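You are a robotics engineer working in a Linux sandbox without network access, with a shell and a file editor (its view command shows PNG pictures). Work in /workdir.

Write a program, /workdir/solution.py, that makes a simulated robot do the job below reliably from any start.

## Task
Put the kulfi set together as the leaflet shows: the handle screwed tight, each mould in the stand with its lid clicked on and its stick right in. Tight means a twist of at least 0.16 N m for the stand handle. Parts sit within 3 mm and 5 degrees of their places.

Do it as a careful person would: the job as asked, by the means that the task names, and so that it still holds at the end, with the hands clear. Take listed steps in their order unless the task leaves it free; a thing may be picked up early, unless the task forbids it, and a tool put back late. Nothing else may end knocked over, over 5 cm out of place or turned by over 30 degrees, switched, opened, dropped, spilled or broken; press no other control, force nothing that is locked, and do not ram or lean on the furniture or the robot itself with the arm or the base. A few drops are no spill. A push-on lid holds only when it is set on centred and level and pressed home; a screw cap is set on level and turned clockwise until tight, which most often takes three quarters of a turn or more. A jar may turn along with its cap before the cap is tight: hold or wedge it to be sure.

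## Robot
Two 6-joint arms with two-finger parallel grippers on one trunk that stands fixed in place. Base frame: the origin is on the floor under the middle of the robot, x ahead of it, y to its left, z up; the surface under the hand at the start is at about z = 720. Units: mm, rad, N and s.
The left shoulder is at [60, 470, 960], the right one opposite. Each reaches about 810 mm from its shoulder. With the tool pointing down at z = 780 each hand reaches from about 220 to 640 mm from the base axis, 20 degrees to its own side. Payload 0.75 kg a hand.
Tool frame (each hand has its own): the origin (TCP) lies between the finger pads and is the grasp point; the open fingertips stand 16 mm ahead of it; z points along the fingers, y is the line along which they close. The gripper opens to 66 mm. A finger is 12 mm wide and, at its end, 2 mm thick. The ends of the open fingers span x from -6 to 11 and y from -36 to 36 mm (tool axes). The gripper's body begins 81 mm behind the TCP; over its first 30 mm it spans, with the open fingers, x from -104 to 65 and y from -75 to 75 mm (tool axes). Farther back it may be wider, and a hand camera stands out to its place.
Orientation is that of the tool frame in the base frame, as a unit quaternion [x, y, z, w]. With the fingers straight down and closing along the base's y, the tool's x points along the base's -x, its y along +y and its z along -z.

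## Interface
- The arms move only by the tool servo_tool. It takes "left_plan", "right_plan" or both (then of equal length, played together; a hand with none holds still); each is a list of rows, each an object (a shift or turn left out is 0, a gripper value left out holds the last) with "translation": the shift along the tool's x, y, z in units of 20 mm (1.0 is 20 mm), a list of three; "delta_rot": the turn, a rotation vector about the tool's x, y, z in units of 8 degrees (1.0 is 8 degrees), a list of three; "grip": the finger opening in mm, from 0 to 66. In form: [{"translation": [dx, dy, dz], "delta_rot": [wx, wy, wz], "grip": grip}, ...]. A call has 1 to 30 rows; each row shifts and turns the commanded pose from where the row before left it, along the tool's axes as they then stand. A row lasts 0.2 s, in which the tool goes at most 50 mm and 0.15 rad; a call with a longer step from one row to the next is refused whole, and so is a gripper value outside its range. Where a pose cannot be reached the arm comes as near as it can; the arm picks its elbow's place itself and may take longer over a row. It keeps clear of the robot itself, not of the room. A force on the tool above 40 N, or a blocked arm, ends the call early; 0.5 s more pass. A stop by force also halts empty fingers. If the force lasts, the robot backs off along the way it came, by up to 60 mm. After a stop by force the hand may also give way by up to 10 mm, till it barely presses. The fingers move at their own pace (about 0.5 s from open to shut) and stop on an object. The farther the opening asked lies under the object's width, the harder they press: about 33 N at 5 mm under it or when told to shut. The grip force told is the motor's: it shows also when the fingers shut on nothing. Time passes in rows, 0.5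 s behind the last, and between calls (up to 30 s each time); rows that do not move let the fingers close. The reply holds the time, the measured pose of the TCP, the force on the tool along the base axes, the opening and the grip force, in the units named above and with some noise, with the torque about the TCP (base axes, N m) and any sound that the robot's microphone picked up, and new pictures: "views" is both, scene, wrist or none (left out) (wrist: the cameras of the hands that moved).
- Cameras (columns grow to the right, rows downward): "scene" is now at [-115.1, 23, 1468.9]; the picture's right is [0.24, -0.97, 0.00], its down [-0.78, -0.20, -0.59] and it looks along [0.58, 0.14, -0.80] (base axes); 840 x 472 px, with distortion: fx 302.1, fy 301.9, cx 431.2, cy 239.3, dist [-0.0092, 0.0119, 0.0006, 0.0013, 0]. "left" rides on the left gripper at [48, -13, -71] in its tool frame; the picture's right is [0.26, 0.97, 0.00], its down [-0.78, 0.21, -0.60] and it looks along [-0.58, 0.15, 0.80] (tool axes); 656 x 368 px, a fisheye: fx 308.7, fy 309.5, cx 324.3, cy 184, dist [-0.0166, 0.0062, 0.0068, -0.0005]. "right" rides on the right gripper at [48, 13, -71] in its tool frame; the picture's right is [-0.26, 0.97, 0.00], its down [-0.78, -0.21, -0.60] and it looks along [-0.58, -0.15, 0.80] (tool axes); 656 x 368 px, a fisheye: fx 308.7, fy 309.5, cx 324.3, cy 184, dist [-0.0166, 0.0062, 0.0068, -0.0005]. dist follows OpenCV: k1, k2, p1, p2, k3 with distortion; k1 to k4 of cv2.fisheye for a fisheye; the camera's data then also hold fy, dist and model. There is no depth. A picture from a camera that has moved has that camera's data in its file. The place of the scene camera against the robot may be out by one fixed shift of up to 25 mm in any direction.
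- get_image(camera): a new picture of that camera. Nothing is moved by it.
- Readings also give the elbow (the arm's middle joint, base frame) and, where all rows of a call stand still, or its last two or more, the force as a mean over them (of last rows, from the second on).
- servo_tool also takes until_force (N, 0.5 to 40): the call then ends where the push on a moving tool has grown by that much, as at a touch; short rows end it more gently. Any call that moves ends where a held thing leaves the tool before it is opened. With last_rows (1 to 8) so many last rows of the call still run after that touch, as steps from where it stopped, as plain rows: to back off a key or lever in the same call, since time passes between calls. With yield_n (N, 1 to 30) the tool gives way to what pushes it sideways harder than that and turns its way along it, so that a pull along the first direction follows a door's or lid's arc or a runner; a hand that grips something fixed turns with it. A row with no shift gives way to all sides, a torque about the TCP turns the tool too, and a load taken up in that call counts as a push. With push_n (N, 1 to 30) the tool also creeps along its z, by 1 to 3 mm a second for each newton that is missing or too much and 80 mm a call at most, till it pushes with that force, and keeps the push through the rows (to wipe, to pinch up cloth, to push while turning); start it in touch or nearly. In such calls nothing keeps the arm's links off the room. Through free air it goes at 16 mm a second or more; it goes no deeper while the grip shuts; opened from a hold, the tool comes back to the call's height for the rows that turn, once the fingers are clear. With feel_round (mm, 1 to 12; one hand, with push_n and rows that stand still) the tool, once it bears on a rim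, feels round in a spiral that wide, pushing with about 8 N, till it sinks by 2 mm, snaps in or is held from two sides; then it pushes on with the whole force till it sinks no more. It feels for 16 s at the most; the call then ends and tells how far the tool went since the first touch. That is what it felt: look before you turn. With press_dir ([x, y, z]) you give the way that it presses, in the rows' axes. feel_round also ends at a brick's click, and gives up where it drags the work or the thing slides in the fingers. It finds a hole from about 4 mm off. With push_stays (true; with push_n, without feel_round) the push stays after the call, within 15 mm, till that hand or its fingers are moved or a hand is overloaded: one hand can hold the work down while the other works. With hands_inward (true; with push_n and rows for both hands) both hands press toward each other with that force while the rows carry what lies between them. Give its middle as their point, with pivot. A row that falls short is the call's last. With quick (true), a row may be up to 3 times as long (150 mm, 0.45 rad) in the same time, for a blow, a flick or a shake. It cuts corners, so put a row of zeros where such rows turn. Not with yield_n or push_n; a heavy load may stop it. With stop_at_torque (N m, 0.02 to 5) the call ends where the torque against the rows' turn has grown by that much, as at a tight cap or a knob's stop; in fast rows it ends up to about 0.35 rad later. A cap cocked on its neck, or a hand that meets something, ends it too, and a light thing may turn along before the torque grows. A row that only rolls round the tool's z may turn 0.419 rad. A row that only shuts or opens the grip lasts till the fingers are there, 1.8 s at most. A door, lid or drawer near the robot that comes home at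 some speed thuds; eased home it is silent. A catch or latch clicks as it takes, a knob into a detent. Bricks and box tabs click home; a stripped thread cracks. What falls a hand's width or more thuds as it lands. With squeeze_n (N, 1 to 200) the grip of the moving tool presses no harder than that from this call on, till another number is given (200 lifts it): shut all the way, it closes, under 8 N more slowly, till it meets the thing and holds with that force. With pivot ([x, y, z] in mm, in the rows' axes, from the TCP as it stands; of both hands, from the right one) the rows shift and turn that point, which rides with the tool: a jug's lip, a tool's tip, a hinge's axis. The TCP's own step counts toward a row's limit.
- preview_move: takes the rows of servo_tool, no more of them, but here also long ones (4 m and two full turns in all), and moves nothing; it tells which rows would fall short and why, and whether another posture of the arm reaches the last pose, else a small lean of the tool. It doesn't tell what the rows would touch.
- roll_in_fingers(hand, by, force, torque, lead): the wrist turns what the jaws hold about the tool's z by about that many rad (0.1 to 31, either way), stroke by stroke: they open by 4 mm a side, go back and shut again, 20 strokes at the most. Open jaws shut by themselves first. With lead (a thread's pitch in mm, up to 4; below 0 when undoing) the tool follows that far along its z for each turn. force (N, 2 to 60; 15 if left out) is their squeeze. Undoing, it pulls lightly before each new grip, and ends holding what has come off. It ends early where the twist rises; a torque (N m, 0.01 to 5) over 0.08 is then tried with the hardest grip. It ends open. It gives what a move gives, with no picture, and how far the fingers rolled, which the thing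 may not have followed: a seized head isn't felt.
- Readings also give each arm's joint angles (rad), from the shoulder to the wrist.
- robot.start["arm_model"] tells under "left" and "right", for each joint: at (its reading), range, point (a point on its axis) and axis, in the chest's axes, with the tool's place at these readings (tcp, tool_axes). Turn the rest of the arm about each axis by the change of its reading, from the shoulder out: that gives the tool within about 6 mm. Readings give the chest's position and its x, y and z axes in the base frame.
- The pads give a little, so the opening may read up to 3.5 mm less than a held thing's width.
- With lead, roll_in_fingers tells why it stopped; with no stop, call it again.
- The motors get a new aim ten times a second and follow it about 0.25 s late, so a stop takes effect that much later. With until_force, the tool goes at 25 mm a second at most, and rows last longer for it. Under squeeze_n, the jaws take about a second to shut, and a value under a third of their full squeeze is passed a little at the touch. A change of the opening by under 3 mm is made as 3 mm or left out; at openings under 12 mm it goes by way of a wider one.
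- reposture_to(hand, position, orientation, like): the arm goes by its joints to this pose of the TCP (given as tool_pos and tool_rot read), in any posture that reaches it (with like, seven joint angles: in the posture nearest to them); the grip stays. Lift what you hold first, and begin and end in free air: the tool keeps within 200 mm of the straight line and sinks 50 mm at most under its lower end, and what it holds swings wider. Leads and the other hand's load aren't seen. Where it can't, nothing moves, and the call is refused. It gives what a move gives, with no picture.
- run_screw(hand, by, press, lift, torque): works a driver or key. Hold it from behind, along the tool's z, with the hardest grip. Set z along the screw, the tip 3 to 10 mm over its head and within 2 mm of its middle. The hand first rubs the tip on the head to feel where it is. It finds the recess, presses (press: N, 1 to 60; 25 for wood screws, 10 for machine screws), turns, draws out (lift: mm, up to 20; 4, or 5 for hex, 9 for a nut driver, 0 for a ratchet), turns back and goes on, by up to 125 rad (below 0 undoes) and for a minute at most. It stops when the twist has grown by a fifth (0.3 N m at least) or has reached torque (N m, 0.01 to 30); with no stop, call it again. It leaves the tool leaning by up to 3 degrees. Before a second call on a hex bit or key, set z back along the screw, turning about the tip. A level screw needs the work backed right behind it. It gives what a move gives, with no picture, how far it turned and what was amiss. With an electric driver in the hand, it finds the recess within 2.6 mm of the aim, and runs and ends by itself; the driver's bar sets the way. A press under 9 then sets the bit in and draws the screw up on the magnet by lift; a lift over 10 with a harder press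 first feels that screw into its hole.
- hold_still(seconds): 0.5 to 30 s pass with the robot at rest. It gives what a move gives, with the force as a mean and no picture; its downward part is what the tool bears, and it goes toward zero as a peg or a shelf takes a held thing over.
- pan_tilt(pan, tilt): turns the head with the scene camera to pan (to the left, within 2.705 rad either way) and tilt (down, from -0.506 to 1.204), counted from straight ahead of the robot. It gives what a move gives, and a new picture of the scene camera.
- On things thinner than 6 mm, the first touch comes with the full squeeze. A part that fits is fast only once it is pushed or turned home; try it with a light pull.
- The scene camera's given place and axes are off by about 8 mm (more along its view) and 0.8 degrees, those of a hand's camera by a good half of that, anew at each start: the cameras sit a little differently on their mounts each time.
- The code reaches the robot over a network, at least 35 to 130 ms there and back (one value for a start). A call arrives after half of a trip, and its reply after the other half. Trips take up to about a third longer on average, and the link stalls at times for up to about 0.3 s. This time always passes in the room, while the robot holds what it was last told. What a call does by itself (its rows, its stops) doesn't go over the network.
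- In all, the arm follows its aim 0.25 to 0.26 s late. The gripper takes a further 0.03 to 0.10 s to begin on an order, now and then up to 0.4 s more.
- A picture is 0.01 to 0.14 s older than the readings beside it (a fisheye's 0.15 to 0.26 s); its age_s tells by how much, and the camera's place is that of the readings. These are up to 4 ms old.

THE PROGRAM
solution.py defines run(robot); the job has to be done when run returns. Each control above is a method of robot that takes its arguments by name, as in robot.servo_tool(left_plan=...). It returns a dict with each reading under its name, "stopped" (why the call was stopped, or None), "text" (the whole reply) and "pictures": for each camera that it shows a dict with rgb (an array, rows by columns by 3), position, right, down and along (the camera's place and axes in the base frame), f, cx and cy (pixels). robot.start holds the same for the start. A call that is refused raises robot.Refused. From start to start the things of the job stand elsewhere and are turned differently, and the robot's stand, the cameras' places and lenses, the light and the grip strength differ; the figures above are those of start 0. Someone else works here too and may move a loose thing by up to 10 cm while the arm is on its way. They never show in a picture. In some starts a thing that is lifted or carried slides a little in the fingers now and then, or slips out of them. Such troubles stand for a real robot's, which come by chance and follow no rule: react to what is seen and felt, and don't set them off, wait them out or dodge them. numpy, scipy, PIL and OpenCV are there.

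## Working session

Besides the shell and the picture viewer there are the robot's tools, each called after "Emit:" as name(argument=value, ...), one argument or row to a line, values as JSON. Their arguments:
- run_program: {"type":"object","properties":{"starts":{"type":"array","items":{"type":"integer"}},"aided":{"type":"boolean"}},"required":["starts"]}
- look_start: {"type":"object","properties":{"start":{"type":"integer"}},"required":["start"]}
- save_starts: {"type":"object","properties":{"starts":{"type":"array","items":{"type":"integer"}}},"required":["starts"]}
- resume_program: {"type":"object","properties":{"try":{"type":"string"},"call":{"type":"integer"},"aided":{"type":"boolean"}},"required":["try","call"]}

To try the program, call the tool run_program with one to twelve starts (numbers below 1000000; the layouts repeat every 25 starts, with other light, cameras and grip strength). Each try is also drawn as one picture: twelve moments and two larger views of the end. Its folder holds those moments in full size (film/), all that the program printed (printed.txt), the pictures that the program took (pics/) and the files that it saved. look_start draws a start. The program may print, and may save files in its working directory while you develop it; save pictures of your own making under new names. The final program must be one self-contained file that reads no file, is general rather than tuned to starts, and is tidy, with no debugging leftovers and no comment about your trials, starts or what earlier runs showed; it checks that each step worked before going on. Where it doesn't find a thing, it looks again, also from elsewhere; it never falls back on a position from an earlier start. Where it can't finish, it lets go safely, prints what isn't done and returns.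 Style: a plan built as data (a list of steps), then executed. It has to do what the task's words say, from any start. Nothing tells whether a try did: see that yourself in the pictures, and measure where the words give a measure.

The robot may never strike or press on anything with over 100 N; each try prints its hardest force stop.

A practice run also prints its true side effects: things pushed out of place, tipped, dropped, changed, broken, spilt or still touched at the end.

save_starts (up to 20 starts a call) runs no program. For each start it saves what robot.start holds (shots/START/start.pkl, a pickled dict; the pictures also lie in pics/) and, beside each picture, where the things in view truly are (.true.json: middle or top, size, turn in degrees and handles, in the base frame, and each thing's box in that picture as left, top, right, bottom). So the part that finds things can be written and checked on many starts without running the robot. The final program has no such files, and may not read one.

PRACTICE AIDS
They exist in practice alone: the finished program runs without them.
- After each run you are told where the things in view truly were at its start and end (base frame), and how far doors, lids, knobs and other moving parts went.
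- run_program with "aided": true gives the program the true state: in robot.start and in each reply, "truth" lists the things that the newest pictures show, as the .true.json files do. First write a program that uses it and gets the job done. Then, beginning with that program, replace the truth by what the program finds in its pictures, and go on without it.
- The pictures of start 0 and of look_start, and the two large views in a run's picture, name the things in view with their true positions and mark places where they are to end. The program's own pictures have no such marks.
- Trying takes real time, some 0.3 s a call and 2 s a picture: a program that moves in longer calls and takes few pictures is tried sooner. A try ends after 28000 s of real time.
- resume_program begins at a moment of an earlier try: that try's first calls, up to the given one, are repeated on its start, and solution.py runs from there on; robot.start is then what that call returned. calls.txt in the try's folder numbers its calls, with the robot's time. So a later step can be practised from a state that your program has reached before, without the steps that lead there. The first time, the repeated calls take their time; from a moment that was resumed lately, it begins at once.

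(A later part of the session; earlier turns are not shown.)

```bash
cd /workdir && cat src/kin.py src/cam.py src/fit.py
```

```text
import numpy as np
import cv2
from scipy.spatial import ConvexHull
from scipy.spatial.transform import Rotation

# ---------------------------------------------------------------- geometry

UP = np.array([0.0, 0.0, 1.0])
DOWN = np.diag([-1.0, 1.0, -1.0])
HANDS = ("left", "right")
MIRROR = {"left": np.array([-1.0, 1, 1, -1, 1, -1]), "right": np.ones(6)}
SHOULDER = {"left": np.array([60.0, 470.0, 960.0]), "right": np.array([60.0, -470.0, 960.0])}
UPPER_ARM = np.array([59.55, 0.0, 300.0])
FOREARM = 300.0
WRIST_TO_TCP = 199.75
Q_LOW = np.array([-3.05, -1.81, 0.035, -3.05, -1.83, -3.05])
Q_HIGH = np.array([3.05, 1.22, 3.10, 3.05, 2.19, 3.05])


def unit(v):
    return v / np.linalg.norm(v)


def wrap(a, period=2 * np.pi):
    return (a + period / 2) % period - period / 2


def rot(v):
    return cv2.Rodrigues(np.array(v, float))[0]


def rotvec(R):
    return Rotation.from_matrix(R).as_rotvec()


def rot_y(a):
    c, s = np.cos(a), np.sin(a)
    return np.array([[c, 0, s], [0, 1, 0], [-s, 0, c]])


def rot_z(a):
    c, s = np.cos(a), np.sin(a)
    return np.array([[c, -s, 0], [s, c, 0], [0, 0, 1]])


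def pose(p=(0, 0, 0), R=np.eye(3)):
    T = np.eye(4)
    T[:3, :3], T[:3, 3] = R, p
    return T


def inv(T):
    return pose(-T[:3, :3].T @ T[:3, 3], T[:3, :3].T)


def apply(T, points):
    return np.asarray(points, float) @ T[:3, :3].T + T[:3, 3]


def nudge(T, d):
    """T shifted by d[:3] and turned about its own origin by d[3:], both in the outer axes."""
    return pose(T[:3, 3] + d[:3], rot(d[3:]) @ T[:3, :3])


def difference(A, B):
    """The d for which nudge(B, d) is A."""
    return np.r_[A[:3, 3] - B[:3, 3], rotvec(A[:3, :3] @ B[:3, :3].T)]


def hand_axes(heading, lean):
    """Tool axes with the fingers down, leaning by lean toward heading; the camera trails."""
    return rot_z(heading) @ rot_y(-lean) @ DOWN


# ---------------------------------------------------------------- arm kinematics

def chain(hand, q):
    """Tool pose, joint points and joint axes; q counts as on the right arm."""
    R1 = rot_z(q[0])
    R2 = R1 @ rot_y(q[1])
    R3 = R2 @ rot_y(q[2])
    R4 = R3 @ rot_z(q[3])
    R5 = R4 @ rot_y(q[4])
    shoulder = SHOULDER[hand]
    elbow = shoulder + R2 @ UPPER_ARM
    wrist = elbow + R3[:, 2] * FOREARM
    tool = pose(wrist + R5[:, 2] * WRIST_TO_TCP, R5 @ rot_z(q[5]))
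    points = np.array([shoulder, shoulder, elbow, wrist, wrist, wrist])
    axes = np.array([UP, R1[:, 1], R1[:, 1], R3[:, 2], R4[:, 1], R5[:, 2]])
    return tool, points, axes


def forward(hand, q):
    return chain(hand, q)[0]


def jacobian(hand, q):
    tool, points, axes = chain(hand, q)
    return np.vstack([np.cross(axes, tool[:3, 3] - points).T, axes.T])


def wrist_reach(hand, T):
    return np.linalg.norm(T[:3, 3] - WRIST_TO_TCP * T[:3, 2] - SHOULDER[hand])


def inverse(hand, T):
    """Joint angles for a tool pose with the elbow up and the wrist unflipped, or None."""
    w = T[:3, 3] - WRIST_TO_TCP * T[:3, 2] - SHOULDER[hand]
    upper, offset = np.linalg.norm(UPPER_ARM), np.arctan2(UPPER_ARM[0], UPPER_ARM[2])
    c = (w @ w - upper ** 2 - FOREARM ** 2) / (2 * upper * FOREARM)
    if abs(c) >= 1:
        return None
    bend = np.arccos(c)
    q1 = np.arctan2(w[1], w[0])
    q2 = np.arctan2(np.hypot(w[0], w[1]), w[2]) - np.arctan2(FOREARM * np.sin(bend), upper + FOREARM * c) - offset
    q3 = bend + offset
    W = (rot_z(q1) @ rot_y(q2 + q3)).T @ T[:3, :3]
    q = np.array([q1, q2, q3, np.arctan2(W[1, 2], W[0, 2]), np.arccos(np.clip(W[2, 2], -1, 1)),
                  np.arctan2(W[2, 1], -W[2, 0])])
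    return q if np.all((q > Q_LOW) & (q < Q_HIGH)) else None
from kin import *  #dev
# ---------------------------------------------------------------- pictures

CHANNELS = np.array([[1 / 3, 1 / 3, 1 / 3], [0.7, 0.0, -0.7], [-0.5, 1.0, -0.5]], np.float32)


class Picture:
    """One picture with its lens; camera axes are right, down, along."""

    def __init__(self, data):
        self.rgb = np.asarray(data["rgb"])
        self.height, self.width = self.rgb.shape[:2]
        self.focal = np.array([data["f"], data.get("fy", data["f"])])
        self.centre = np.array([data["cx"], data["cy"]])
        self.dist = np.array(data["dist"], float)
        self.fisheye = data["model"] == "fisheye"
        axes = np.column_stack([data["right"], data["down"], data["along"]])
        self.given = pose(data["position"], Rotation.from_matrix(axes).as_matrix())
        colour = self.rgb.astype(np.float32)
        lit = colour.mean(2) > 12
        colour *= 80.0 / max(np.median(colour[lit].mean(1)), 25.0) if lit.any() else 1.0
        self.channels = cv2.GaussianBlur(colour @ CHANNELS.T, (0, 0), 0.6)

    def sample(self, uv, image=None):
        image = self.channels if image is None else image
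        uv = np.asarray(uv, np.float32)
        flat = uv.reshape(len(uv), -1, 2)
        got = cv2.remap(image, flat[..., 0], flat[..., 1], cv2.INTER_LINEAR, borderMode=cv2.BORDER_REPLICATE)
        return got.reshape(uv.shape[:-1] + image.shape[2:])

    def shows(self, uv, margin=3):
        inside = np.all((uv > margin) & (uv < np.array([self.width, self.height]) - 1 - margin), axis=-1)
        if self.fisheye:
            inside &= np.linalg.norm((uv - self.centre) / self.focal, axis=-1) < 1.04
        return inside

    def project(self, X):
        """Pixels of points given in the camera's axes."""
        k = self.dist
        if self.fisheye:
            r = np.maximum(np.hypot(X[..., 0], X[..., 1]), 1e-9)
            t = np.minimum(np.arctan2(r, X[..., 2]), 1.5)
            t2 = t * t
            scale = t * (1 + t2 * (k[0] + t2 * (k[1] + t2 * (k[2] + t2 * k[3])))) / r
            return X[..., :2] * scale[..., None] * self.focal + self.centre
        xy = X[..., :2] / np.maximum(X[..., 2:], 1e-6)
        return self._distort(xy) * self.focal + self.centre

    def _distort(self, xy):
        k, x, y = self.dist, xy[..., 0], xy[..., 1]
        r2 = x * x + y * y
        radial = 1 + r2 * (k[0] + r2 * (k[1] + r2 * k[4]))
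        return np.stack([x * radial + 2 * k[2] * x * y + k[3] * (r2 + 2 * x * x),
                         y * radial + k[2] * (r2 + 2 * y * y) + 2 * k[3] * x * y], -1)

    def rays(self, uv):
        """Unit rays in the camera's axes through pixels."""
        seen = (np.asarray(uv, float) - self.centre) / self.focal
        k = self.dist
        if self.fisheye:
            bent = np.maximum(np.linalg.norm(seen, axis=-1, keepdims=True), 1e-9)
            t = bent
            for _ in range(6):
                t2 = t * t
                t = bent / (1 + t2 * (k[0] + t2 * (k[1] + t2 * (k[2] + t2 * k[3]))))
            return np.concatenate([seen / bent * np.sin(t), np.cos(t)], -1)
        xy = seen
        for _ in range(6):
            xy = xy + seen - self._distort(xy)
        d = np.concatenate([xy, np.ones_like(xy[..., :1])], -1)
        return d / np.linalg.norm(d, axis=-1, keepdims=True)
from cam import *  #dev
# ---------------------------------------------------------------- finding edges of known shapes

# What an edge looks like from inside to outside, as weights on brightness, warmth and greenness.
ANY = (0.0, 0.0, 0.0)
LIGHTER, DARKER = (1.0, 0.0, 0.0), (-1.0, 0.0, 0.0)
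LESS_ORANGE, MORE_ORANGE = (0.0, -0.7, 0.0), (0.3, 0.6, 0.0)
LESS_GREEN = (0.0, 0.0, -1.0)


class Shape:
    """Edges and solids of a thing in its own axes: z up its middle, the origin at its foot."""

    def __init__(self):
        self.edges = np.zeros((0, 12))
        self.cones = []
        self.outlines = []
        self.rims = []
        self.hulls = []

    def _add(self, points, tangents, outward, cue):
        self.edges = np.vstack([self.edges, edge_rows(points, tangents, outward, cue)])

    def circle(self, r, z, cue=ANY, at=(0, 0), count=48):
        radial = spokes(count)
        self._add(np.array([at[0], at[1], z]) + r * radial, np.cross(UP, radial), radial, cue)

    def line(self, a, b, cue=ANY, outward=UP, count=20):
        a, b = np.array(a, float), np.array(b, float)
        self._add(np.linspace(a, b, count + 2)[1:-1], unit(b - a), outward, cue)

    def cone(self, r0, z0, r1, z1, cue=None, at=(0, 0), bore=0.0, count=12):
        self.cones.append((at[0], at[1], r0, z0, r1, z1, bore))
        if cue is not None:
            self.outlines.append((np.array([at[0], at[1], 0.0]), r0, z0, r1, z1, cue, count))

    def lathe(self, profile, cue):
        """A round solid through (radius, height) corners from its foot up, seen by its outline."""
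        corners = np.array([(0, profile[0][1]), *profile, (0, profile[-1][1])], float)
        normals = [unit(step[::-1] * (1, -1)) for step in np.diff(corners, axis=0)]
        for (r0, z0), (r1, z1) in zip(profile, profile[1:]):
            self.cone(r0, z0, r1, z1, cue, count=int(np.clip((z1 - z0) / 2.5, 1, 18)))
        for (r, z), below, above in zip(profile, normals, normals[1:]):
            self.rims.append((r, z, below, above, cue, spokes(int(12 + 1.5 * r))))

    def hull(self, corners):
        self.hulls.append(np.unique(ConvexHull(corners).equations.round(5), axis=0))

    def edges_from(self, eye):
        """All edges, with the outlines that the round parts have when seen from eye."""
        rows = [self.edges]
        for at, r0, z0, r1, z1, cue, count in self.outlines:
            slope, d = (r1 - r0) / (z1 - z0), eye - at
            c = (r0 + slope * (d[2] - z0)) / max(np.hypot(d[0], d[1]), 1e-6)
            if abs(c) < 1:
                for a in np.arctan2(d[1], d[0]) + np.arccos(c) * np.array([1, -1]):
                    radial = np.array([np.cos(a), np.sin(a), 0])
                    points = np.linspace(at + r0 * radial + z0 * UP, at + r1 * radial + z1 * UP, count + 2)[1:-1]
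                    rows.append(edge_rows(points, unit(UP + slope * radial), radial, cue))
        for r, z, below, above, cue, radial in self.rims:
            sight = np.column_stack([radial @ eye - r, np.full(len(radial), eye[2] - z)])
            out = radial[(sight @ below) * (sight @ above) < 0]
            slant = below + above
            rows.append(edge_rows(r * out + z * UP, out[:, [1, 0, 2]] * (-1, 1, 0), slant[0] * out + slant[1] * UP, cue))
        return np.vstack(rows)

    def hides(self, eye, points, margin):
        """Whether the solids, grown by margin, lie between eye and each point."""
        ray = points - eye
        hidden = np.zeros(len(points), bool)
        dz = np.where(np.abs(ray[:, 2]) < 1e-6, 1e-6, ray[:, 2])
        for x, y, r0, z0, r1, z1, bore in self.cones:
            ta, tb = (z0 - margin - eye[2]) / dz, (z1 + margin - eye[2]) / dz
            t0, t1 = np.maximum(np.minimum(ta, tb), 0), np.minimum(np.maximum(ta, tb), 1)
            slope, o = (r1 - r0) / (z1 - z0), eye[:2] - (x, y)
            ra, rb = r0 + margin + slope * (eye[2] - z0), slope * dz
            dd, od = (ray[:, :2] ** 2).sum(1), ray[:, :2] @ o
            a, b, c = dd - rb * rb, od - ra * rb, o @ o - ra * ra
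            nearest = np.clip(-b / np.where(np.abs(a) < 1e-9, 1e-9, a), t0, t1)
            hit = (t0 < t1) & np.any([a * t * t + 2 * b * t + c < 0 for t in (t0, t1, nearest)], axis=0)
            if bore:
                hit &= np.any([dd * t * t + 2 * od * t + o @ o > (bore - margin) ** 2 for t in (t0, t1)], axis=0)
            hidden |= hit
        for planes in self.hulls:
            rate = ray @ planes[:, :3].T
            t = (margin - planes[:, 3] - planes[:, :3] @ eye) / np.where(np.abs(rate) < 1e-9, 1e-9, rate)
            enter, leave = np.where(rate <= -1e-9, t, 0).max(1), np.where(rate > -1e-9, t, 1).min(1)
            hidden |= np.maximum(enter, 0) < np.minimum(leave, 1)
        return hidden


def spokes(count):
    a = np.arange(count) * 2 * np.pi / count
    return np.column_stack([np.cos(a), np.sin(a), 0 * a])


def edge_rows(points, tangents, outward, cue):
    return np.hstack([np.broadcast_to(np.array(v, float), points.shape) for v in (points, tangents, outward, cue)])


def hidden_by(blockers, X):
    """Whether points in the camera's axes are behind any of the (shape, pose, margin) blockers."""
    hidden = np.zeros(len(X), bool)
    for shape, T, margin in blockers:
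        back = inv(T)
        hidden |= shape.hides(back[:3, 3], apply(back, X), margin)
    return hidden


class Outline:
    """The visible edges of a shape at pose T in the camera's axes, and how they move with T."""

    def __init__(self, picture, shape, T, blockers):
        eye = inv(T)[:3, 3]
        rows = shape.edges_from(eye)
        rows = rows[~shape.hides(eye, rows[:, :3], -0.12)]
        X = apply(T, rows[:, :3])
        uv = picture.project(X)
        self.possible = len(rows)
        keep = picture.shows(uv) & (X[:, 2] > 5)
        keep[keep] = ~hidden_by(blockers, X[keep])
        rows, X, uv = rows[keep], X[keep], uv[keep]
        slope = np.stack([(picture.project(X + 0.01 * e) - uv) / 0.01 for e in np.eye(3)], -1)
        along = np.einsum("nij,nj->ni", slope, rows[:, 3:6] @ T[:3, :3].T)
        normal = along[:, ::-1] * (1, -1) / np.maximum(np.linalg.norm(along, axis=1, keepdims=True), 1e-9)
        pull = np.einsum("ni,nij->nj", normal, slope)
        side = np.where((pull * (rows[:, 6:9] @ T[:3, :3].T)).sum(1) < 0, -1.0, 1.0)[:, None]
        self.points, self.uv, self.normal, self.cue = rows[:, :3], uv, normal * side, rows[:, 9:]
        self.arm = X - T[:3, 3]
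        self.slope = slope
        self.J = np.hstack([pull * side, np.cross(self.arm, pull * side)])

    def response(self, gradient):
        """Edge strength from 0 to 1 for channel gradients of shape (edges, samples, 3)."""
        signed = np.maximum(np.einsum("nkc,nc->nk", gradient, self.cue), 0)
        return np.where(self.cue.any(1)[:, None], signed, np.linalg.norm(gradient, axis=2))

    def candidates(self, picture, reach, count=5):
        """Offsets along the normals, and strengths from 0 to 1, of the best edges within reach."""
        steps = np.arange(-reach - 1, reach + 1.01, 0.5)
        across = self.uv[:, None] + steps[None, :, None] * self.normal[:, None]
        tangent = self.normal[:, None, ::-1] * (1, -1)
        profile = sum(picture.sample(across + k * tangent) for k in (-1, 0, 1)) / 3
        strength = self.response(profile[:, 2:] - profile[:, :-2])
        before, here, after = strength[:, :-2], strength[:, 1:-1], strength[:, 2:]
        peak = np.where((here > before) & (here >= after), here, 0)
        offset = steps[2:-2] + 0.25 * (before - after) / np.minimum(before - 2 * here + after, -1e-6)
        best = np.argsort(-peak, axis=1)[:, :count]
        return np.take_along_axis(offset, best, 1), saturate(np.take_along_axis(peak, best, 1))


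def saturate(strength):
    return strength ** 2 / (strength ** 2 + 12.0)


def likely_poses(picture, line, cov, count):
    """The best changes of pose on a grid over all that the covariance allows."""
    pick = np.linspace(0, len(line.uv) - 1, min(len(line.uv), 140)).astype(int)
    root = np.linalg.cholesky(cov + 1e-12 * np.eye(6))
    slope = line.slope[pick]
    flow = np.concatenate([slope, np.cross(line.arm[pick, None], slope)], axis=2) @ root
    _, spread, axes = np.linalg.svd(line.J[pick] @ root / np.sqrt(len(pick)), full_matrices=False)
    step = 1.5
    while np.prod(2 * np.floor(3 * spread / step + 0.4) + 1) > 30000:
        step *= 1.15
    ticks = [np.arange(-n, n + 1) * step / max(s, 1e-9) for s in spread for n in [np.floor(3 * s / step + 0.4)]]
    grid = np.stack(np.meshgrid(*ticks, indexing="ij"), -1).reshape(-1, len(ticks))
    grid = grid[(grid ** 2).sum(1) < 14]
    if len(grid) == 1:
        return [np.zeros(6)], step
    moved = line.uv[pick, None] + (flow @ (grid @ axes).T).transpose(0, 2, 1)
    smooth = cv2.GaussianBlur(picture.channels, (0, 0), 0.5 * step)
    half = line.normal[pick, None] * 0.7 * step
    gradient = picture.sample(moved + half, smooth) - picture.sample(moved - half, smooth)
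    cue = line.cue[pick]
    signed = np.maximum(np.einsum("nkc,nc->nk", gradient, cue), 0)
    strength = np.where(cue.any(1)[:, None], signed, np.linalg.norm(gradient, axis=2))
    score = (strength / (strength + 15)).mean(0) - 0.004 * (grid ** 2).sum(1)
    found = []
    for _ in range(count):
        best = grid[np.argmax(score)]
        found.append(root @ (best @ axes))
        score[np.linalg.norm((grid - best) * spread, axis=1) < 1.6 * step] = -9
        if score.max() < -8:
            break
    return found, step


class Fit:
    """A shape's pose drawn onto the picture's edges from a first guess, held near a prior."""

    def __init__(self, picture, shape, T, prior, cov, blockers, blur):
        self.T, self.support, self.count, self.score = T, 0.0, 0, -np.inf
        stiffness = np.linalg.inv(cov + 1e-12 * np.eye(6))
        for widths in ((blur, 0.8 * blur, 0.6 * blur, 1.0, 0.8), (0.9, 0.7, 0.6, 0.6, 0.6)):
            line = Outline(picture, shape, self.T, blockers)
            if len(line.uv) < 8:
                return
            offset, strength = line.candidates(picture, np.ceil(2.5 * widths[0]))
            known, change = difference(self.T, prior), np.zeros(6)
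            trust = min(1.0, 60 / len(offset)) / 0.4 ** 2
            for width in widths:
                miss = offset - (line.J @ change)[:, None]
                near = strength * np.exp(-0.5 * (miss / width) ** 2)
                share = near / (near.sum(1, keepdims=True) + 0.2)
                self.information = trust * (line.J.T * share.sum(1)) @ line.J
                pull = trust * line.J.T @ (share * miss).sum(1)
                change += np.linalg.solve(self.information + stiffness, pull - stiffness @ (known + change))
            self.T = nudge(self.T, change)
        off = difference(self.T, prior)
        self.line, self.share, self.miss = line, share, miss
        self.count, self.support = len(offset), near.max(1).mean()
        self.surprise = off @ stiffness @ off
        self.pull = stiffness @ off
        self.score = self.support - 0.004 * self.surprise


def locate(picture, shape, prior, cov, blockers, tries=4):
    """The best Fit of a shape that is expected at prior with covariance cov, or None if out of view."""
    line = Outline(picture, shape, prior, blockers)
    if len(line.uv) < 12:
        return None
    starts, step = likely_poses(picture, line, cov, tries)
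    fits = [Fit(picture, shape, nudge(prior, d), prior, cov, blockers, step) for d in starts]
    best = max(fits, key=lambda f: f.score)
    return best if best.count else None
```

```bash
cd /workdir && cat src/shapes.py src/parts.py src/world.py src/arm.py
```

```text
from fit import *  #dev
# ---------------------------------------------------------------- the things and the hand, in mm

PLATE, PLATE_TOP = 73.2, 6.1
RING_SPACING, RING_RADIUS, RING_TOP = 60.0, 23.7, 53.8
HUB_TOP, STUD_TOP = 53.6, 68.0
SEATS = [RING_SPACING * np.array([np.cos(a), np.sin(a), 0]) for a in np.radians([45, 135, 225, 315])]


def stand_shape():
    s = Shape()
    corners = [unit(seat) * PLATE * np.sqrt(2) for seat in SEATS]
    for i, seat in enumerate(SEATS):
        a, b, at = corners[i], corners[i - 1], seat[:2]
        s.line(a + PLATE_TOP * UP, b + PLATE_TOP * UP, count=36)
        for r, z in ((RING_RADIUS, RING_TOP), (RING_RADIUS, 48.3), (19.5, RING_TOP), (18.15, 48.3)):
            s.circle(r, z, at=at, count=40)
        s.cone(RING_RADIUS, 48.3, RING_RADIUS, RING_TOP, at=at, bore=19.5)
        s.circle(16.0, 9.0, at=at, count=20)
        s.circle(13.0, 9.0, at=at, count=20)
        s.cone(16.0, PLATE_TOP, 16.0, 9.0, at=at, bore=13.0)
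        out = unit(seat)
        sides = [k * 3.85 * np.cross(UP, out) + z * UP for k in (1, -1) for z in (49.6, 52.0)]
        for side in sides:
            s.line(12 * out + side, 36 * out + side, count=5)
        s.hull([r * out + side for r in (0, 37) for side in sides])
    s.hull(corners + [c + PLATE_TOP * UP for c in corners])
    s.cone(11.0, PLATE_TOP, 11.0, HUB_TOP, ANY, count=8)
    s.circle(11.0, HUB_TOP, count=20)
    s.cone(3.0, HUB_TOP, 3.0, STUD_TOP, ANY, count=4)
    s.circle(3.0, STUD_TOP, count=12)
    return s


def finger_points(points, width, side):
    return (np.array(points, float) + (0, width / 2, 0)) * (1, side, 1)


def finger_edges(width):
    """The ridges of both fingers that a hand camera sees against the room, in tool axes."""
    s = Shape()
    for side in (1, -1):
        far_tip, far, tip, outer_tip, outer, inner, back = corners = finger_points(
            [(-3.5, 0.2, 17), (-25.3, 6.2, -45), (6.6, 0.2, 17), (6.6, 1.9, 17), (16.8, 23.2, -33),
             (16.3, 3.3, -33), (-25.3, 25, -45)], width, side)
        s.line(far_tip, far, LIGHTER, (-1, -side, 0), 24)
        s.line(outer_tip, outer, LIGHTER, (1, side, 1), 24)
        s.line(far_tip, tip, LIGHTER, (0, -side, 1), 8)
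        s.line(tip, outer_tip, LIGHTER, (0, 0, 1), 2)
        s.hull(corners)
    return s


def finger_solids(width):
    s = Shape()
    for side in (1, -1):
        s.hull(finger_points([(-3.5, 0, 17), (6.6, 0, 17), (-3.5, 2, 17), (6.6, 2, 17), (-25, 6, -45),
                              (-25, 28, -45), (18, 25, -38), (17, 3.5, -38)], width, side))
        s.hull(finger_points([(x, y, z) for x, z, out in ((18, -37, 25), (25, -44, 27), (27, -55, 29), (20, -80, 42),
                                                          (-28, -80, 42), (-22, -37, 25)) for y in (4, out)],
                             width, side))
    return s
from shapes import *  #dev
MOULD_HEIGHT, LID_HEIGHT, STICK_HEIGHT, HANDLE_HEIGHT = 89.6, 22.2, 114.0, 128.7
LID_DECK, STICK_SHOULDER = 14.2, 74.0


def mould_shape():
    s = Shape()
    s.cone(12.4, 0, 21.5, MOULD_HEIGHT, ANY, count=10)
    s.circle(21.5, MOULD_HEIGHT, DARKER)
    s.circle(19.9, MOULD_HEIGHT, LIGHTER)
    s.circle(12.4, 0, count=16)
    return s


def lid_shape():
    s = Shape()
    s.lathe([(25.1, 0), (24.6, LID_DECK)], LESS_ORANGE)
    s.circle(24.6, LID_DECK, count=36)
    s.cone(8.4, LID_DECK, 8.4, LID_HEIGHT)
    s.circle(8.4, LID_DECK, count=20)
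    s.circle(8.4, LID_HEIGHT, count=20)
    s.circle(4.5, LID_HEIGHT, MORE_ORANGE, count=16)
    return s


def stick_shape():
    s = Shape()
    s.lathe([(2.8, 0), (2.8, STICK_SHOULDER)], LESS_GREEN)
    s.lathe([(5.5, STICK_SHOULDER), (6.4, 75.5), (6.4, 110), (5.0, STICK_HEIGHT)], LESS_GREEN)
    return s


def handle_shape():
    s = Shape()
    s.lathe([(13.0, 0), (13.0, 2), (8.7, 15)], ANY)
    s.cone(8.7, 15, 4.8, 21)
    s.circle(8.7, 15, DARKER, count=24)
    s.circle(4.8, 21, LIGHTER, count=12)
    s.cone(4.8, 21, 4.8, 108, ANY, count=14)
    s.lathe([(11, 108.5), (13.7, 111.2), (13.7, 124.2), (11, HANDLE_HEIGHT)], LIGHTER)
    return s
from parts import *  #dev
# ---------------------------------------------------------------- one estimate of everything

TABLE_Z = 720.0
FIXED = np.array([0.02, 0.02, 0.02, 1e-4, 1e-4, 1e-4])
JOINT_OFFSET = np.array([0.02, 0.02, 0.025, 0.045, 0.045, 0.045])
JOINT_FLEX = np.array([1e-5, 0.001, 0.002, 0.005, 0.005, 1e-5])
JOINT_SLACK = np.array([0.0007, 0.0007, 0.001, 0.0015, 0.0015, 0.0015])


def carried(offset):
    """How a pose at offset from a frame's origin changes when that frame is nudged."""
    A = np.eye(6)
    A[:3, 3:] = np.cross(np.eye(3), offset).T
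    return A


def turned(R):
    return np.kron(np.eye(2), R)


def gravity_torques(hand, q):
    tool, points, axes = chain(hand, q)
    shoulder, elbow, wrist = points[1:4]
    masses = ((0.8, shoulder + 0.7 * (elbow - shoulder), 2), (0.75, elbow + 0.6 * (wrist - elbow), 3),
              (0.9, wrist + 90 * tool[:3, 2], 6))
    torques = np.zeros(6)
    for mass, centre, count in masses:
        torques[:count] += (np.cross(centre - points, -9.81e-3 * mass * UP) * axes).sum(1)[:count]
    return torques


class Frame:
    """A pose on a parent frame whose error is part of the estimate."""

    def __init__(self, world, parent, T, sigma):
        self.world, self.parent, self.T = world, parent, T
        self.slots = world.add(self, sigma)

    def shift(self, d):
        self.T = nudge(self.T, d)

    def place(self):
        """The pose in the base frame and its derivative by all errors of the estimate."""
        above, J = self.parent.place() if self.parent else (np.eye(4), np.zeros((6, len(self.world.cov))))
        T = above @ self.T
        J = carried(T[:3, 3] - above[:3, 3]) @ J
        J[:, self.slots] += turned(above[:3, :3])
        return T, J

    @property
    def at(self):
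        return self.parent.at @ self.T if self.parent else self.T

    def loosen(self, sigma, height=0.0):
        """Add doubt about the place of the point at that height on the own axis, and about turns round it."""
        A = carried(-height * self.T[:3, 2])
        self.world.cov[self.slots, self.slots] += A @ np.diag(np.square(sigma)) @ A.T

    def reset(self, parent, T, sigma, height=0.0):
        self.parent, self.T = parent, T
        self.world.cov[self.slots, :] = self.world.cov[:, self.slots] = 0
        self.loosen(sigma, height)

    def attach(self, parent, sigma):
        """Ride on another frame from now on, with sigma of new doubt."""
        self.T, J = self.world.relative(parent, self)
        self.parent = parent
        change = np.eye(len(self.world.cov))
        change[self.slots] = J
        self.world.cov = change @ self.world.cov @ change.T
        self.loosen(sigma)


class Tool:
    """Where a tool truly is: the joint readings plus offsets, flex under weight and a wandering rest."""

    def __init__(self, world, hand, q):
        self.world, self.hand, self.q = world, hand, q
        self.errors = np.zeros(18)
        self.slots = world.add(self, np.r_[JOINT_OFFSET, JOINT_FLEX, JOINT_SLACK])

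    def shift(self, d):
        self.errors += d

    def error_terms(self, q):
        return np.hstack([np.eye(6), np.diag(gravity_torques(self.hand, q)), np.eye(6)])

    def true_joints(self, q):
        return q + self.error_terms(q) @ self.errors

    def motor_joints(self, T):
        q = inverse(self.hand, T)
        return None if q is None else q - self.error_terms(q) @ self.errors

    @property
    def at(self):
        return forward(self.hand, self.true_joints(self.q))

    def place(self):
        q = self.true_joints(self.q)
        J = np.zeros((6, len(self.world.cov)))
        J[:, self.slots] = jacobian(self.hand, q) @ self.error_terms(self.q)
        return forward(self.hand, q), J

    def moved_to(self, q):
        kept = np.exp(-np.linalg.norm(q - self.q) / 0.6 - 0.01)
        slack = slice(self.slots.stop - 6, self.slots.stop)
        self.q = q
        self.errors[12:] *= kept
        self.world.cov[slack, :] *= kept
        self.world.cov[:, slack] *= kept
        self.world.cov[slack, slack] += (1 - kept ** 2) * np.diag(JOINT_SLACK ** 2)


class World:
    """A Kalman filter over the arms' and cameras' errors and the places of all things."""

    def __init__(self):
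        self.cov = np.zeros((0, 0))
        self.members = []
        self.table = Frame(self, None, pose([0, 0, TABLE_Z]), np.r_[0.01, 0.01, 3.0, 5e-4, 5e-4, 1e-5])

    def add(self, member, sigma):
        n = len(self.cov)
        self.cov = np.pad(self.cov, (0, len(sigma)))
        self.cov[n:, n:] = np.diag(np.square(sigma))
        self.members.append(member)
        return slice(n, n + len(sigma))

    def relative(self, viewer, frame):
        """The pose of frame in the viewer's axes and its derivative."""
        (V, Jv), (T, Jt) = viewer.place(), frame.place()
        return inv(V) @ T, turned(V[:3, :3].T) @ (Jt - carried(T[:3, 3] - V[:3, 3]) @ Jv)

    def learn(self, J, expected_cov, change, information):
        """Take in that a pose with derivative J was best explained after the given change."""
        stiffness = np.linalg.inv(expected_cov)
        gain = self.cov @ J.T @ stiffness
        step = gain @ change
        for member in self.members:
            member.shift(step[member.slots])
        self.cov = self.cov - gain @ (expected_cov - np.linalg.inv(stiffness + information)) @ gain.T
        self.cov = (self.cov + self.cov.T) / 2

    def expect(self, camera, frame):
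        T, J = self.relative(camera, frame)
        ray, distance = unit(T[:3, 3]), np.linalg.norm(T[:3, 3])
        floor = np.diag([(0.05 + 0.0005 * distance) ** 2] * 3 + [0.002 ** 2] * 3)
        floor[:3, :3] += np.outer(ray, ray) * (0.003 * distance) ** 2
        return T, J, J @ self.cov @ J.T + floor
from world import *  #dev
# ---------------------------------------------------------------- moving a soft arm exactly

FRICTION = np.array([0.0045, 0.0135, 0.0095, 0.003, 0.004, 0.0035])
SAG = np.array([0.0, -0.004, 0.0, 0.0, 0.002, 0.0])
STILL = np.array([0.0005, 0.0006, 0.0008, 0.0012, 0.0012, 0.004])
OPEN = 66.0


class Trouble(Exception):
    """A step did not go as it should."""


def read_joints(reply, hand):
    """Joint angles, refined with the finer readings of the tool's and the elbow's places."""
    read = np.delete(reply[hand + "_joint angles"], 2) * MIRROR[hand]
    tool = pose(reply[hand + "_tool_pos"], Rotation.from_quat(reply[hand + "_tool_rot"]).as_matrix())
    T, points, axes = chain(hand, read)
    weight = np.repeat([10.0, 1250.0], 3)
    elbow = np.zeros((3, 6))
    elbow[:, :2] = np.cross(axes[:2], points[2] - points[0]).T
    A = np.vstack([jacobian(hand, read) * weight[:, None], 10 * elbow, 2500 * np.eye(6)])
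    b = np.r_[difference(tool, T) * weight, 10 * (reply[hand + "_elbow"] - points[2]), np.zeros(6)]
    return read + np.linalg.lstsq(A, b, rcond=None)[0]


def between(A, B, step=25.0, turn=0.1):
    """Evenly spaced poses from just after A to B."""
    d = difference(B, A)
    n = int(max(1, np.ceil(np.linalg.norm(d[:3]) / step), np.ceil(np.linalg.norm(d[3:]) / turn)))
    return [nudge(A, d * (i + 1) / n) for i in range(n)]


class Arm:
    """One arm. Each joint sticks until its aim leads it far enough, so the aim is given that lead."""

    def __init__(self, robot, world, hand, on_reply):
        self.robot, self.hand, self.on_reply = robot, hand, on_reply
        self.tool = Tool(world, hand, read_joints(robot.start, hand))
        self.aim = forward(hand, self.tool.q)
        self.lead = {1: SAG + FRICTION, -1: SAG - FRICTION}
        self.width = robot.start[hand + "_gripper_width"]
        mount = inv(self.aim) @ Picture(robot.start["pictures"][hand]).given
        self.camera = Frame(world, self.tool, mount, np.repeat([3.8, 0.006], 3))
        self.held = None
        self.reply = robot.start

    @property
    def at(self):
        return self.tool.at

    def read(self, reply):
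        self.tool.moved_to(read_joints(reply, self.hand))
        self.width = reply[self.hand + "_gripper_width"]
        self.reply = reply

    def send(self, aims, rest=1, grip=None, **options):
        """Play tool aims as rows, split where a row or a call would be too long."""
        rows, aim = [], self.aim
        for target in aims:
            for T in between(aim, target, 45.0, 0.14):
                step = inv(aim) @ T
                rows.append({"translation": (step[:3, 3] / 20).tolist(),
                             "delta_rot": (rotvec(step[:3, :3]) / np.radians(8)).tolist()})
                aim = T
        rows += [{"translation": [0.0, 0.0, 0.0]} for _ in range(rest)]
        if grip is not None:
            rows[0]["grip"] = float(np.clip(grip, 0, OPEN))
        for first in range(0, len(rows), 30):
            reply = self.robot.servo_tool(**{self.hand + "_plan": rows[first:first + 30]}, **options)
            self.on_reply(reply)
            if reply["stopped"]:
                print("  stop:", reply["stopped"])  #dev
                self.aim = forward(self.hand, self.tool.q)
                return reply
        self.aim = aim
        return reply

    def track(self, joints, extra=0.0, **options):
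        """Follow joint angles with the friction's lead added; learn that lead from the result."""
        start = last = self.tool.q
        way, aims = np.zeros(6), []
        for q in joints:
            moving = np.abs(q - last) > STILL
            turning = moving & (np.sign(q - last) != way)
            way = np.where(moving, np.sign(q - last), way)
            lead = np.select([way > 0, way < 0], [self.lead[1], self.lead[-1]], (self.lead[1] + self.lead[-1]) / 2)
            if turning[:3].any() and np.abs(q - last).max() > 0.004:
                aims.append(forward(self.hand, last + lead))
            last = np.where(moving, q, last)
            aims.append(forward(self.hand, last + lead + extra))
        reply = self.send(aims, **options)
        self.last_move = (start, last, way, lead)
        return reply

    def learn_lead(self):
        start, goal, way, lead = self.last_move
        short = goal - self.tool.q
        for i in np.flatnonzero(way):
            change = np.clip(0.8 * short[i], -0.012, 0.012)
            if abs(self.tool.q[i] - start[i]) < STILL[i]:
                change += 0.15 * way[i] * FRICTION[i]
            self.lead[way[i]][i] += change
            self.lead[-way[i]][i] += 0.3 * change
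        middle = (self.lead[1] + self.lead[-1]) / 2
        half = np.clip((self.lead[1] - self.lead[-1]) / 2, 0.3 * FRICTION, 2 * FRICTION)
        self.lead = {1: middle + half, -1: middle - half}

    def joints_for(self, poses):
        joints = [self.tool.motor_joints(T) for T in poses]
        if any(q is None for q in joints):
            raise Trouble("a place is out of the %s arm's reach" % self.hand)
        return joints

    def move(self, target, step=25.0, free=True, **options):
        """Straight to a true tool pose."""
        reply = self.track(self.joints_for(between(self.at, target, step)), **options)
        if free and not reply["stopped"]:
            self.learn_lead()
        return reply

    def settle(self, target, point=(0, 0, 0), within=(0.5, 1.0, 0.012), tries=6):
        """Bring a point of the tool to where target has it, within (across, up, angle)."""
        for _ in range(tries):
            miss = apply(target, point) - apply(self.at, point)
            angle = np.linalg.norm(difference(target, self.at)[3:])
            if np.hypot(miss[0], miss[1]) < within[0] and abs(miss[2]) < within[1] and angle < within[2]:
                return True
            self.move(target, rest=2)
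        return False
```

```bash
cd /workdir && cat src/exp3.py src/exp4.py src/exp6.py build.sh
```

```text
import pickle,time
np.set_printoptions(precision=2,suppress=True,linewidth=170)
MR=np.array([1,1,1,1e3,1e3,1e3])
SHAPES=dict(stand=stand_shape(),mould=mould_shape(),lid=lid_shape(),stick=stick_shape(),handle=handle_shape())
NAMES={'kulfi stand':'stand','kulfi mould':'mould','kulfi stick':'stick','mould lid':'lid','stand handle':'handle'}
KP=np.array([43,265,227,10.4,37,10.4])
class Thing:
    def __init__(s,W,kind,T,sig):
        s.kind=kind; s.shape=SHAPES[kind]; s.frame=Frame(W,W.table,T,sig)
    at=property(lambda s:s.frame.at)
class Counted:
    def __init__(s,r,n=0): s.r=r; s.n=n; s.start=r.start; s.Refused=r.Refused
    def __getattr__(s,k):
        if k.startswith('__') or k=='r': raise AttributeError(k)
        f=getattr(s.r,k)
        def g(**a):
            s.n+=1; return f(**a)
        return g
    def __getstate__(s): return dict(n=s.n)
def checkpoint(L,name):
    import io
    log,L.log=L.log,[]
    class P(pickle.Pickler):
        def persistent_id(s,o): return o.__name__ if isinstance(o,type) and globals().get(o.__name__) is o and o is not Rotation else None
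    for a in L.arms.values(): a.reply={k:v for k,v in a.reply.items() if k!='pictures'}
    P(open(name+'.ck','wb')).dump(L); L.log=log; print('CHECKPOINT',name,'call',L.robot.n)
def restore(robot,path):
    class U(pickle.Unpickler):
        def persistent_load(s,k): return globals()[k]
    L=U(open(path,'rb')).load(); L.robot.__init__(robot,L.robot.n); return L
class Lab:
    def __init__(s,robot):
        s.robot=robot=Counted(robot); s.W=W=World(); s.arms={}; s.n=0; s.log=[]
        for h in HANDS: s.arms[h]=Arm(robot,W,h,s.on)
        s.things=[]; s.nf={h:0 for h in HANDS}
        for t in robot.start['truth']:
            k=NAMES.get(t['name'])
            if k:
                tl=0.03 if k=='stick' else 1e-3
                s.things.append(Thing(W,k,pose([*t['centre'][:2],t['foot_top_z'][0]-720],rot_z(np.radians(t['yaw']))),[2,2,0.05,tl,tl,0.01 if k=='stand' else 1e-4]))
        s.stand=s.of('stand')[0]
    def of(s,k): return [t for t in s.things if t.kind==k]
    def on(s,r):
        for a in s.arms.values(): a.read(r)
        x={k:v for k,v in r.items() if not k.startswith(('left','right','chest','head')) and k not in('stopped','text','time','truth','pictures')}
        if x: print('  EXTRA',x)
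    def look(s,h,tag='',only=None,say=True):
        A=s.arms[h]; W=s.W; r=s.robot.get_image(camera=h); P=Picture(r['pictures'][h]); s.truth=r.get('truth'); out=[]
        im=cv2.resize(P.rgb[...,::-1],None,fx=2,fy=2,interpolation=cv2.INTER_CUBIC)
        if s.nf[h]<4 and A.width>60:
            T,J,cov=W.expect(A.camera,A.tool); f=locate(P,finger_edges(A.width),T,cov,[]); W.learn(J,cov,difference(f.T,T),f.information); s.nf[h]+=1
        for t in sorted(s.things,key=lambda t:t.kind!='stand'):
            C=inv(A.camera.at)
            bl=[(finger_solids(a.width),C@a.at,1.0) for a in s.arms.values()]+[(o.shape,C@o.at,0.3) for o in s.things if o is not t]
            T,J,cov=W.expect(A.camera,t.frame)
            if np.linalg.norm(T[:3,3])>420: continue
            f=locate(P,t.shape,T,cov,bl,tries=8 if t.kind=='stand' else 4)
            if not f or f.count<(100 if t.kind=='stand' else 25): continue
            ok=f.support>0.53 and f.surprise<40
            if ok: W.learn(J,cov,difference(f.T,T),f.information)
            if only is None or t in only or not ok: out.append('%s%s n%d s%.2f x%.0f'%(t.kind,'' if ok else '!!',f.count,f.support,f.surprise))
            uv=P.project(apply(f.T,f.line.points))
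            for p,g in zip(uv,f.share.sum(1)>0.4): cv2.circle(im,tuple(np.round(((p+0.5)*2-0.5)*16).astype(int)),10,(0,255,0) if g else (0,0,255),-1,cv2.LINE_AA,4)
        s.n+=1; cv2.imwrite('o%02d_%s_%s.jpg'%(s.n,h,tag),im)
        s.log.append(dict(n=s.n,tag=tag,h=h,pic=r['pictures'][h],cam=A.camera.at,tools={k:a.at for k,a in s.arms.items()},w={k:a.width for k,a in s.arms.items()},q=A.tool.q,things=[(t.kind,t.at) for t in s.things],truth=s.truth))
        if say: print(' look',s.n,h,tag,'; '.join(out))
    def true(s,t):
        c=t.at[:3,3]; L=[x for x in s.truth if NAMES.get(x['name'])==t.kind]
        if not L: return None
        x=min(L,key=lambda x:np.linalg.norm(np.array(x['centre'][:2])-c[:2])); return x['centre'],x['yaw'],x['tilt'],x['foot_top_z']
    def view_pose(s,h,C,heading,lean,dist):
        R=hand_axes(heading,lean); M=s.arms[h].camera.T
        return pose(C-R@(M[:3,3]+unit(M[:3,2]-0.12*M[:3,1])*dist),R)
    def state(s,h,tag):
        A=s.arms[h]; r=A.reply
        print(tag,'t',r['time'],'tcp',A.at[:3,3],'F',r[h+'_force'],'M',r[h+'_moment'],'w',A.width,'g',r[h+'_finger_force'])
    def held(s,h,t):
        A=s.arms[h]; G=inv(A.at)@t.at; ax=G[:3,2]; hh=-(G[:3,3]-[0,0,6])@ax; p=G[:3,3]+hh*ax; p[1]=0
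        ax2=unit(ax*[1,0,1]); R=rot(np.cross(ax,ax2))@G[:3,:3]
        t.frame.reset(A.tool,pose(p-hh*ax2,R),[1,0.3,1,0.015,0.03,1e-3],hh); A.held=t
    def push(s,h,T,F,point=(0,0,0),n=6,F0=(0,0,0),**o):
        A=s.arms[h]; q=A.tool.motor_joints(T); J=jacobian(h,q); r=T[:3,:3]@np.array(point,float)
        aims=[]
        for k in range(1,n+1):
            f=np.array(F0)+(np.array(F)-F0)*k/n
            aims.append(forward(h,q+(A.lead[1]+A.lead[-1])/2+J.T@np.r_[f,np.cross(r,f)]*1e-3/KP))
        return A.send(aims,**o)
    def save(s):
        for i in range(0,len(s.log),45): pickle.dump(s.log[i:i+45],open('log%d.pkl'%(i//45),'wb'))
    def roll(s,h,by,step=0.4,rest=0,**o):
        A=s.arms[h]; n=int(np.ceil(abs(by)/step)); rows=[{'delta_rot':[0,0,by/n/np.radians(8)]}]*n+[{'translation':[0,0,0]}]*rest
        r=s.robot.servo_tool(**{h+'_plan':rows},**o); s.on(r); A.aim=A.aim@pose(R=rot_z(by))
        qa=inverse(h,A.aim); lag=qa[5]-A.tool.q[5]
        if r['stopped']: qa[5]=A.tool.q[5]; A.aim=forward(h,qa)
        print('   roll %.2f q6 %.3f lag %.0f Mz %.2f F'%(by,A.tool.q[5],lag*1e3,r[h+'_moment'][2]),r[h+'_force'],'w',A.width,r['stopped'] or '')
        return r
def run(robot):
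    L=Lab(robot); A=L.arms['left']; B=L.arms['right']; S=L.stand; H=L.of('handle')[0]
    try:
        C=S.at[:3,3]+40*UP
        for hd,ln,d in((-0.6,0.1,270),(0.5,0.3,250),(-1.6,0.1,240)):
            A.move(L.view_pose('left',C,hd,ln,d),rest=3); L.look('left','cal',[S])
        def G(dz): return pose(H.at[:3,3]+(119+dz)*UP,hand_axes(-0.6,0))
        A.move(G(60),rest=3); L.look('left','pre',[H])
        for hd,ln,d in((0.6,0.5,330),(1.3,0.4,310),(0.9,0.7,290)):
            B.move(L.view_pose('right',C+40*UP,hd,ln,d),rest=3); L.look('right','cal',[S])
        A.move(G(30),rest=3); L.look('left','pre',[H])
        A.move(G(0)); print('settled',A.settle(G(0))); L.look('left','at',[H]); L.state('left','at')
        A.send([],rest=1,grip=0); L.state('left','shut'); L.held('left',H); L.look('left','shut',[H]); print(L.true(H),H.frame.T[:3,3],H.frame.T[:3,2]*1e3)
        A.move(nudge(A.at,np.r_[0,0,85,0,0,0]),rest=3); H.frame.loosen([.3,.1,.3,.005,.01,0],119); L.look('left','up',[H]); print(L.true(H),H.frame.T[:3,3],H.frame.T[:3,2]*1e3); L.state('left','up')
        def P(z):
            ax=H.at[:3,2]; R=rot(np.cross(ax,UP))@H.at[:3,:3]
            return pose(apply(S.at,[0,0,z]),R)@inv(H.frame.T)
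        A.move(P(85),rest=3); L.look('left','over',[H,S]); L.look('right','over',[H,S]); print(L.true(H),H.frame.T[:3,3],H.frame.T[:3,2]*1e3)
        A.move(P(72)); print(A.settle(P(72),H.frame.T[:3,3])); L.look('left','near',[H,S]); L.look('right','near',[H,S])
        print(A.settle(P(71),H.frame.T[:3,3])); print('foot',apply(inv(S.at),H.at[:3,3]))
        for z in (68,65,62,59,56,53):
            A.move(P(z),free=False,step=2); print(z,'foot',apply(inv(S.at),H.at[:3,3])); L.state('left','  ')
            if apply(inv(S.at),H.at[:3,3])[2]>z+3.5: break
        L.look('left','on',[H,S]); L.look('right','on',[H,S]); print(L.true(H),L.true(S))
        checkpoint(L,'on')
        A.move(P(57),free=False)
        L.roll('left',2.9-A.tool.q[5],stop_at_torque=0.1)
        H.frame.attach(S.frame,FIXED)
        for k in range(8):
            A.send([],rest=1,grip=42); L.roll('left',-2.8-A.tool.q[5])
            S.frame.loosen([2,2,0,0,0,0.1]); H.frame.reset(S.frame,pose([0,0,H.frame.T[2,3]]),[.2,.2,1,.005,.005,0]); L.look('right','roll',[H,S]); print(L.true(H),L.true(S),'foot',apply(inv(S.at),H.at[:3,3]),'tcp',apply(inv(S.at),A.at[:3,3]),'t',A.reply['time'])
            R=A.at[:3,:3]; T=pose(apply(H.at,[0,0,117]),rot(np.cross(R[:,2],-UP))@R); print(A.settle(T,within=(0.6,1.5,0.008)))
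            A.send([],rest=1,grip=0,squeeze_n=15)
            for j in range(4):
                r=L.roll('left',1.4,stop_at_torque=0.1)
                if r['stopped']: break
            if r['stopped']: break
        S.frame.loosen([2,2,0,0,0,0.2]);L.look('right','end',[H,S]); print(L.true(H),L.true(S))
        for j in range(5):
            L.roll('left',0.03,rest=1)
        S.frame.loosen([2,2,0,0,0,0.1]);L.look('right','end',[H,S]); print(L.true(H),L.true(S))
        checkpoint(L,'tight')
    finally: L.save()
def run(robot):
    L=restore(robot,'/workdir/runs/008_start0/on.ck'); A=L.arms['left']; B=L.arms['right']; S=L.stand; H=L.of('handle')[0]
    def see(tag):
        S.frame.loosen([2,2,0,0,0,0.2]); H.frame.reset(S.frame,pose([0,0,H.frame.T[2,3]]),[.2,.2,1,.005,.005,0]); L.look('right',tag,[H,S]); print(L.true(H),L.true(S),'foot',apply(inv(S.at),H.at[:3,3]),'tcp',apply(inv(S.at),A.at[:3,3]),'t',A.reply['time'])
    try:
        H.frame.attach(S.frame,FIXED)
        L.roll('left',2.9-A.tool.q[5],stop_at_torque=0.12,push_n=5)
        for k in range(8):
            A.send([],rest=1,grip=42); L.state('left','open'); L.roll('left',-2.8-A.tool.q[5]); see('roll')
            T=forward('left',A.tool.q); r=L.robot.reposture_to(hand='left',position=T[:3,3].tolist(),orientation=Rotation.from_matrix(T[:3,:3]).as_quat().tolist()); L.on(r); A.aim=T
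            R=A.at[:3,:3]; T=pose(apply(H.at,[0,0,120]),rot(np.cross(R[:,2],-UP))@R); print(A.settle(T,within=(0.9,2,0.012)))
            A.send([],rest=1,grip=0); L.state('left','shut')
            for j in range(2):
                r=L.roll('left',2.8,step=0.3,stop_at_torque=0.12,push_n=5); L.state('left','   ')
                if r['stopped']: break
            L.look('left','rolled',[H,S])
            if r['stopped']: break
        see('end')
        checkpoint(L,'tight')
        for j in range(4):
            L.roll('left',0.02,rest=1,push_n=8); see('more')
    finally: L.save()
#!/bin/bash
# usage: build.sh file1 file2 ... (in src/, without .py)
cd /workdir; : > solution.py
for f in "$@"; do grep -v '#dev$' src/$f.py >> solution.py; printf '\n\n' >> solution.py; done
python3 -m py_compile solution.py
```

View /workdir/start0/pics/000_scene.png

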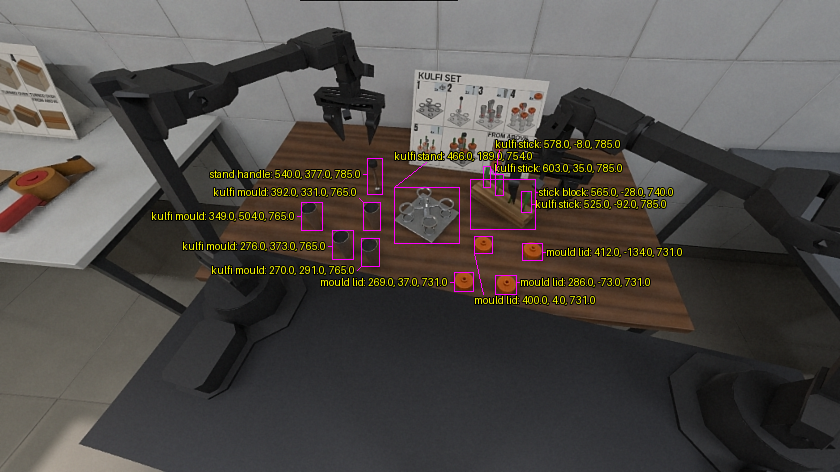

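```bash
cd /workdir && ls runs runs/011_start0 v && tail -30 runs/011_start0/calls.txt | cut -c1-260
```

```text
runs:
002_start0
003_start0
004_start0
005_start0
006_start0
007_start0
008_start0
009_start0
010_start0
011_start0

runs/011_start0:
calls.txt
film
film.png
log0.pkl
o18_right_roll.jpg
o19_left_rolled.jpg
o20_right_roll.jpg
o21_left_rolled.jpg
o22_right_roll.jpg
o23_left_rolled.jpg
o24_right_roll.jpg
o25_left_rolled.jpg
o26_right_roll.jpg
o27_left_rolled.jpg
o28_right_end.jpg
o29_right_more.jpg
o30_right_more.jpg
o31_right_more.jpg
o32_right_more.jpg
pics
printed.txt
solution.py
tight.ck

v:
a.png
b.png
c.png
88 131.3 s servo_tool
89 133.9 s servo_tool
90 134.0 s get_image
91 135.0 s servo_tool
92 138.6 s servo_tool
93 138.7 s get_image
94 139.7 s reposture_to
95 141.1 s servo_tool
96 142.1 s servo_tool
97 145.4 s servo_tool
98 148.0 s servo_tool
99 148.1 s get_image
100 149.3 s servo_tool
101 152.9 s servo_tool
102 153.0 s get_image
103 154.0 s reposture_to
104 155.5 s servo_tool
105 156.8 s servo_tool
106 157.8 s servo_tool
107 159.1 s servo_tool
108 159.2 s get_image
109 159.4 s get_image
110 160.7 s servo_tool
111 160.8 s get_image
112 162.1 s servo_tool
113 162.1 s get_image
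114 163.4 s servo_tool
115 163.4 s get_image
116 164.7 s servo_tool
117 164.8 s get_image
```

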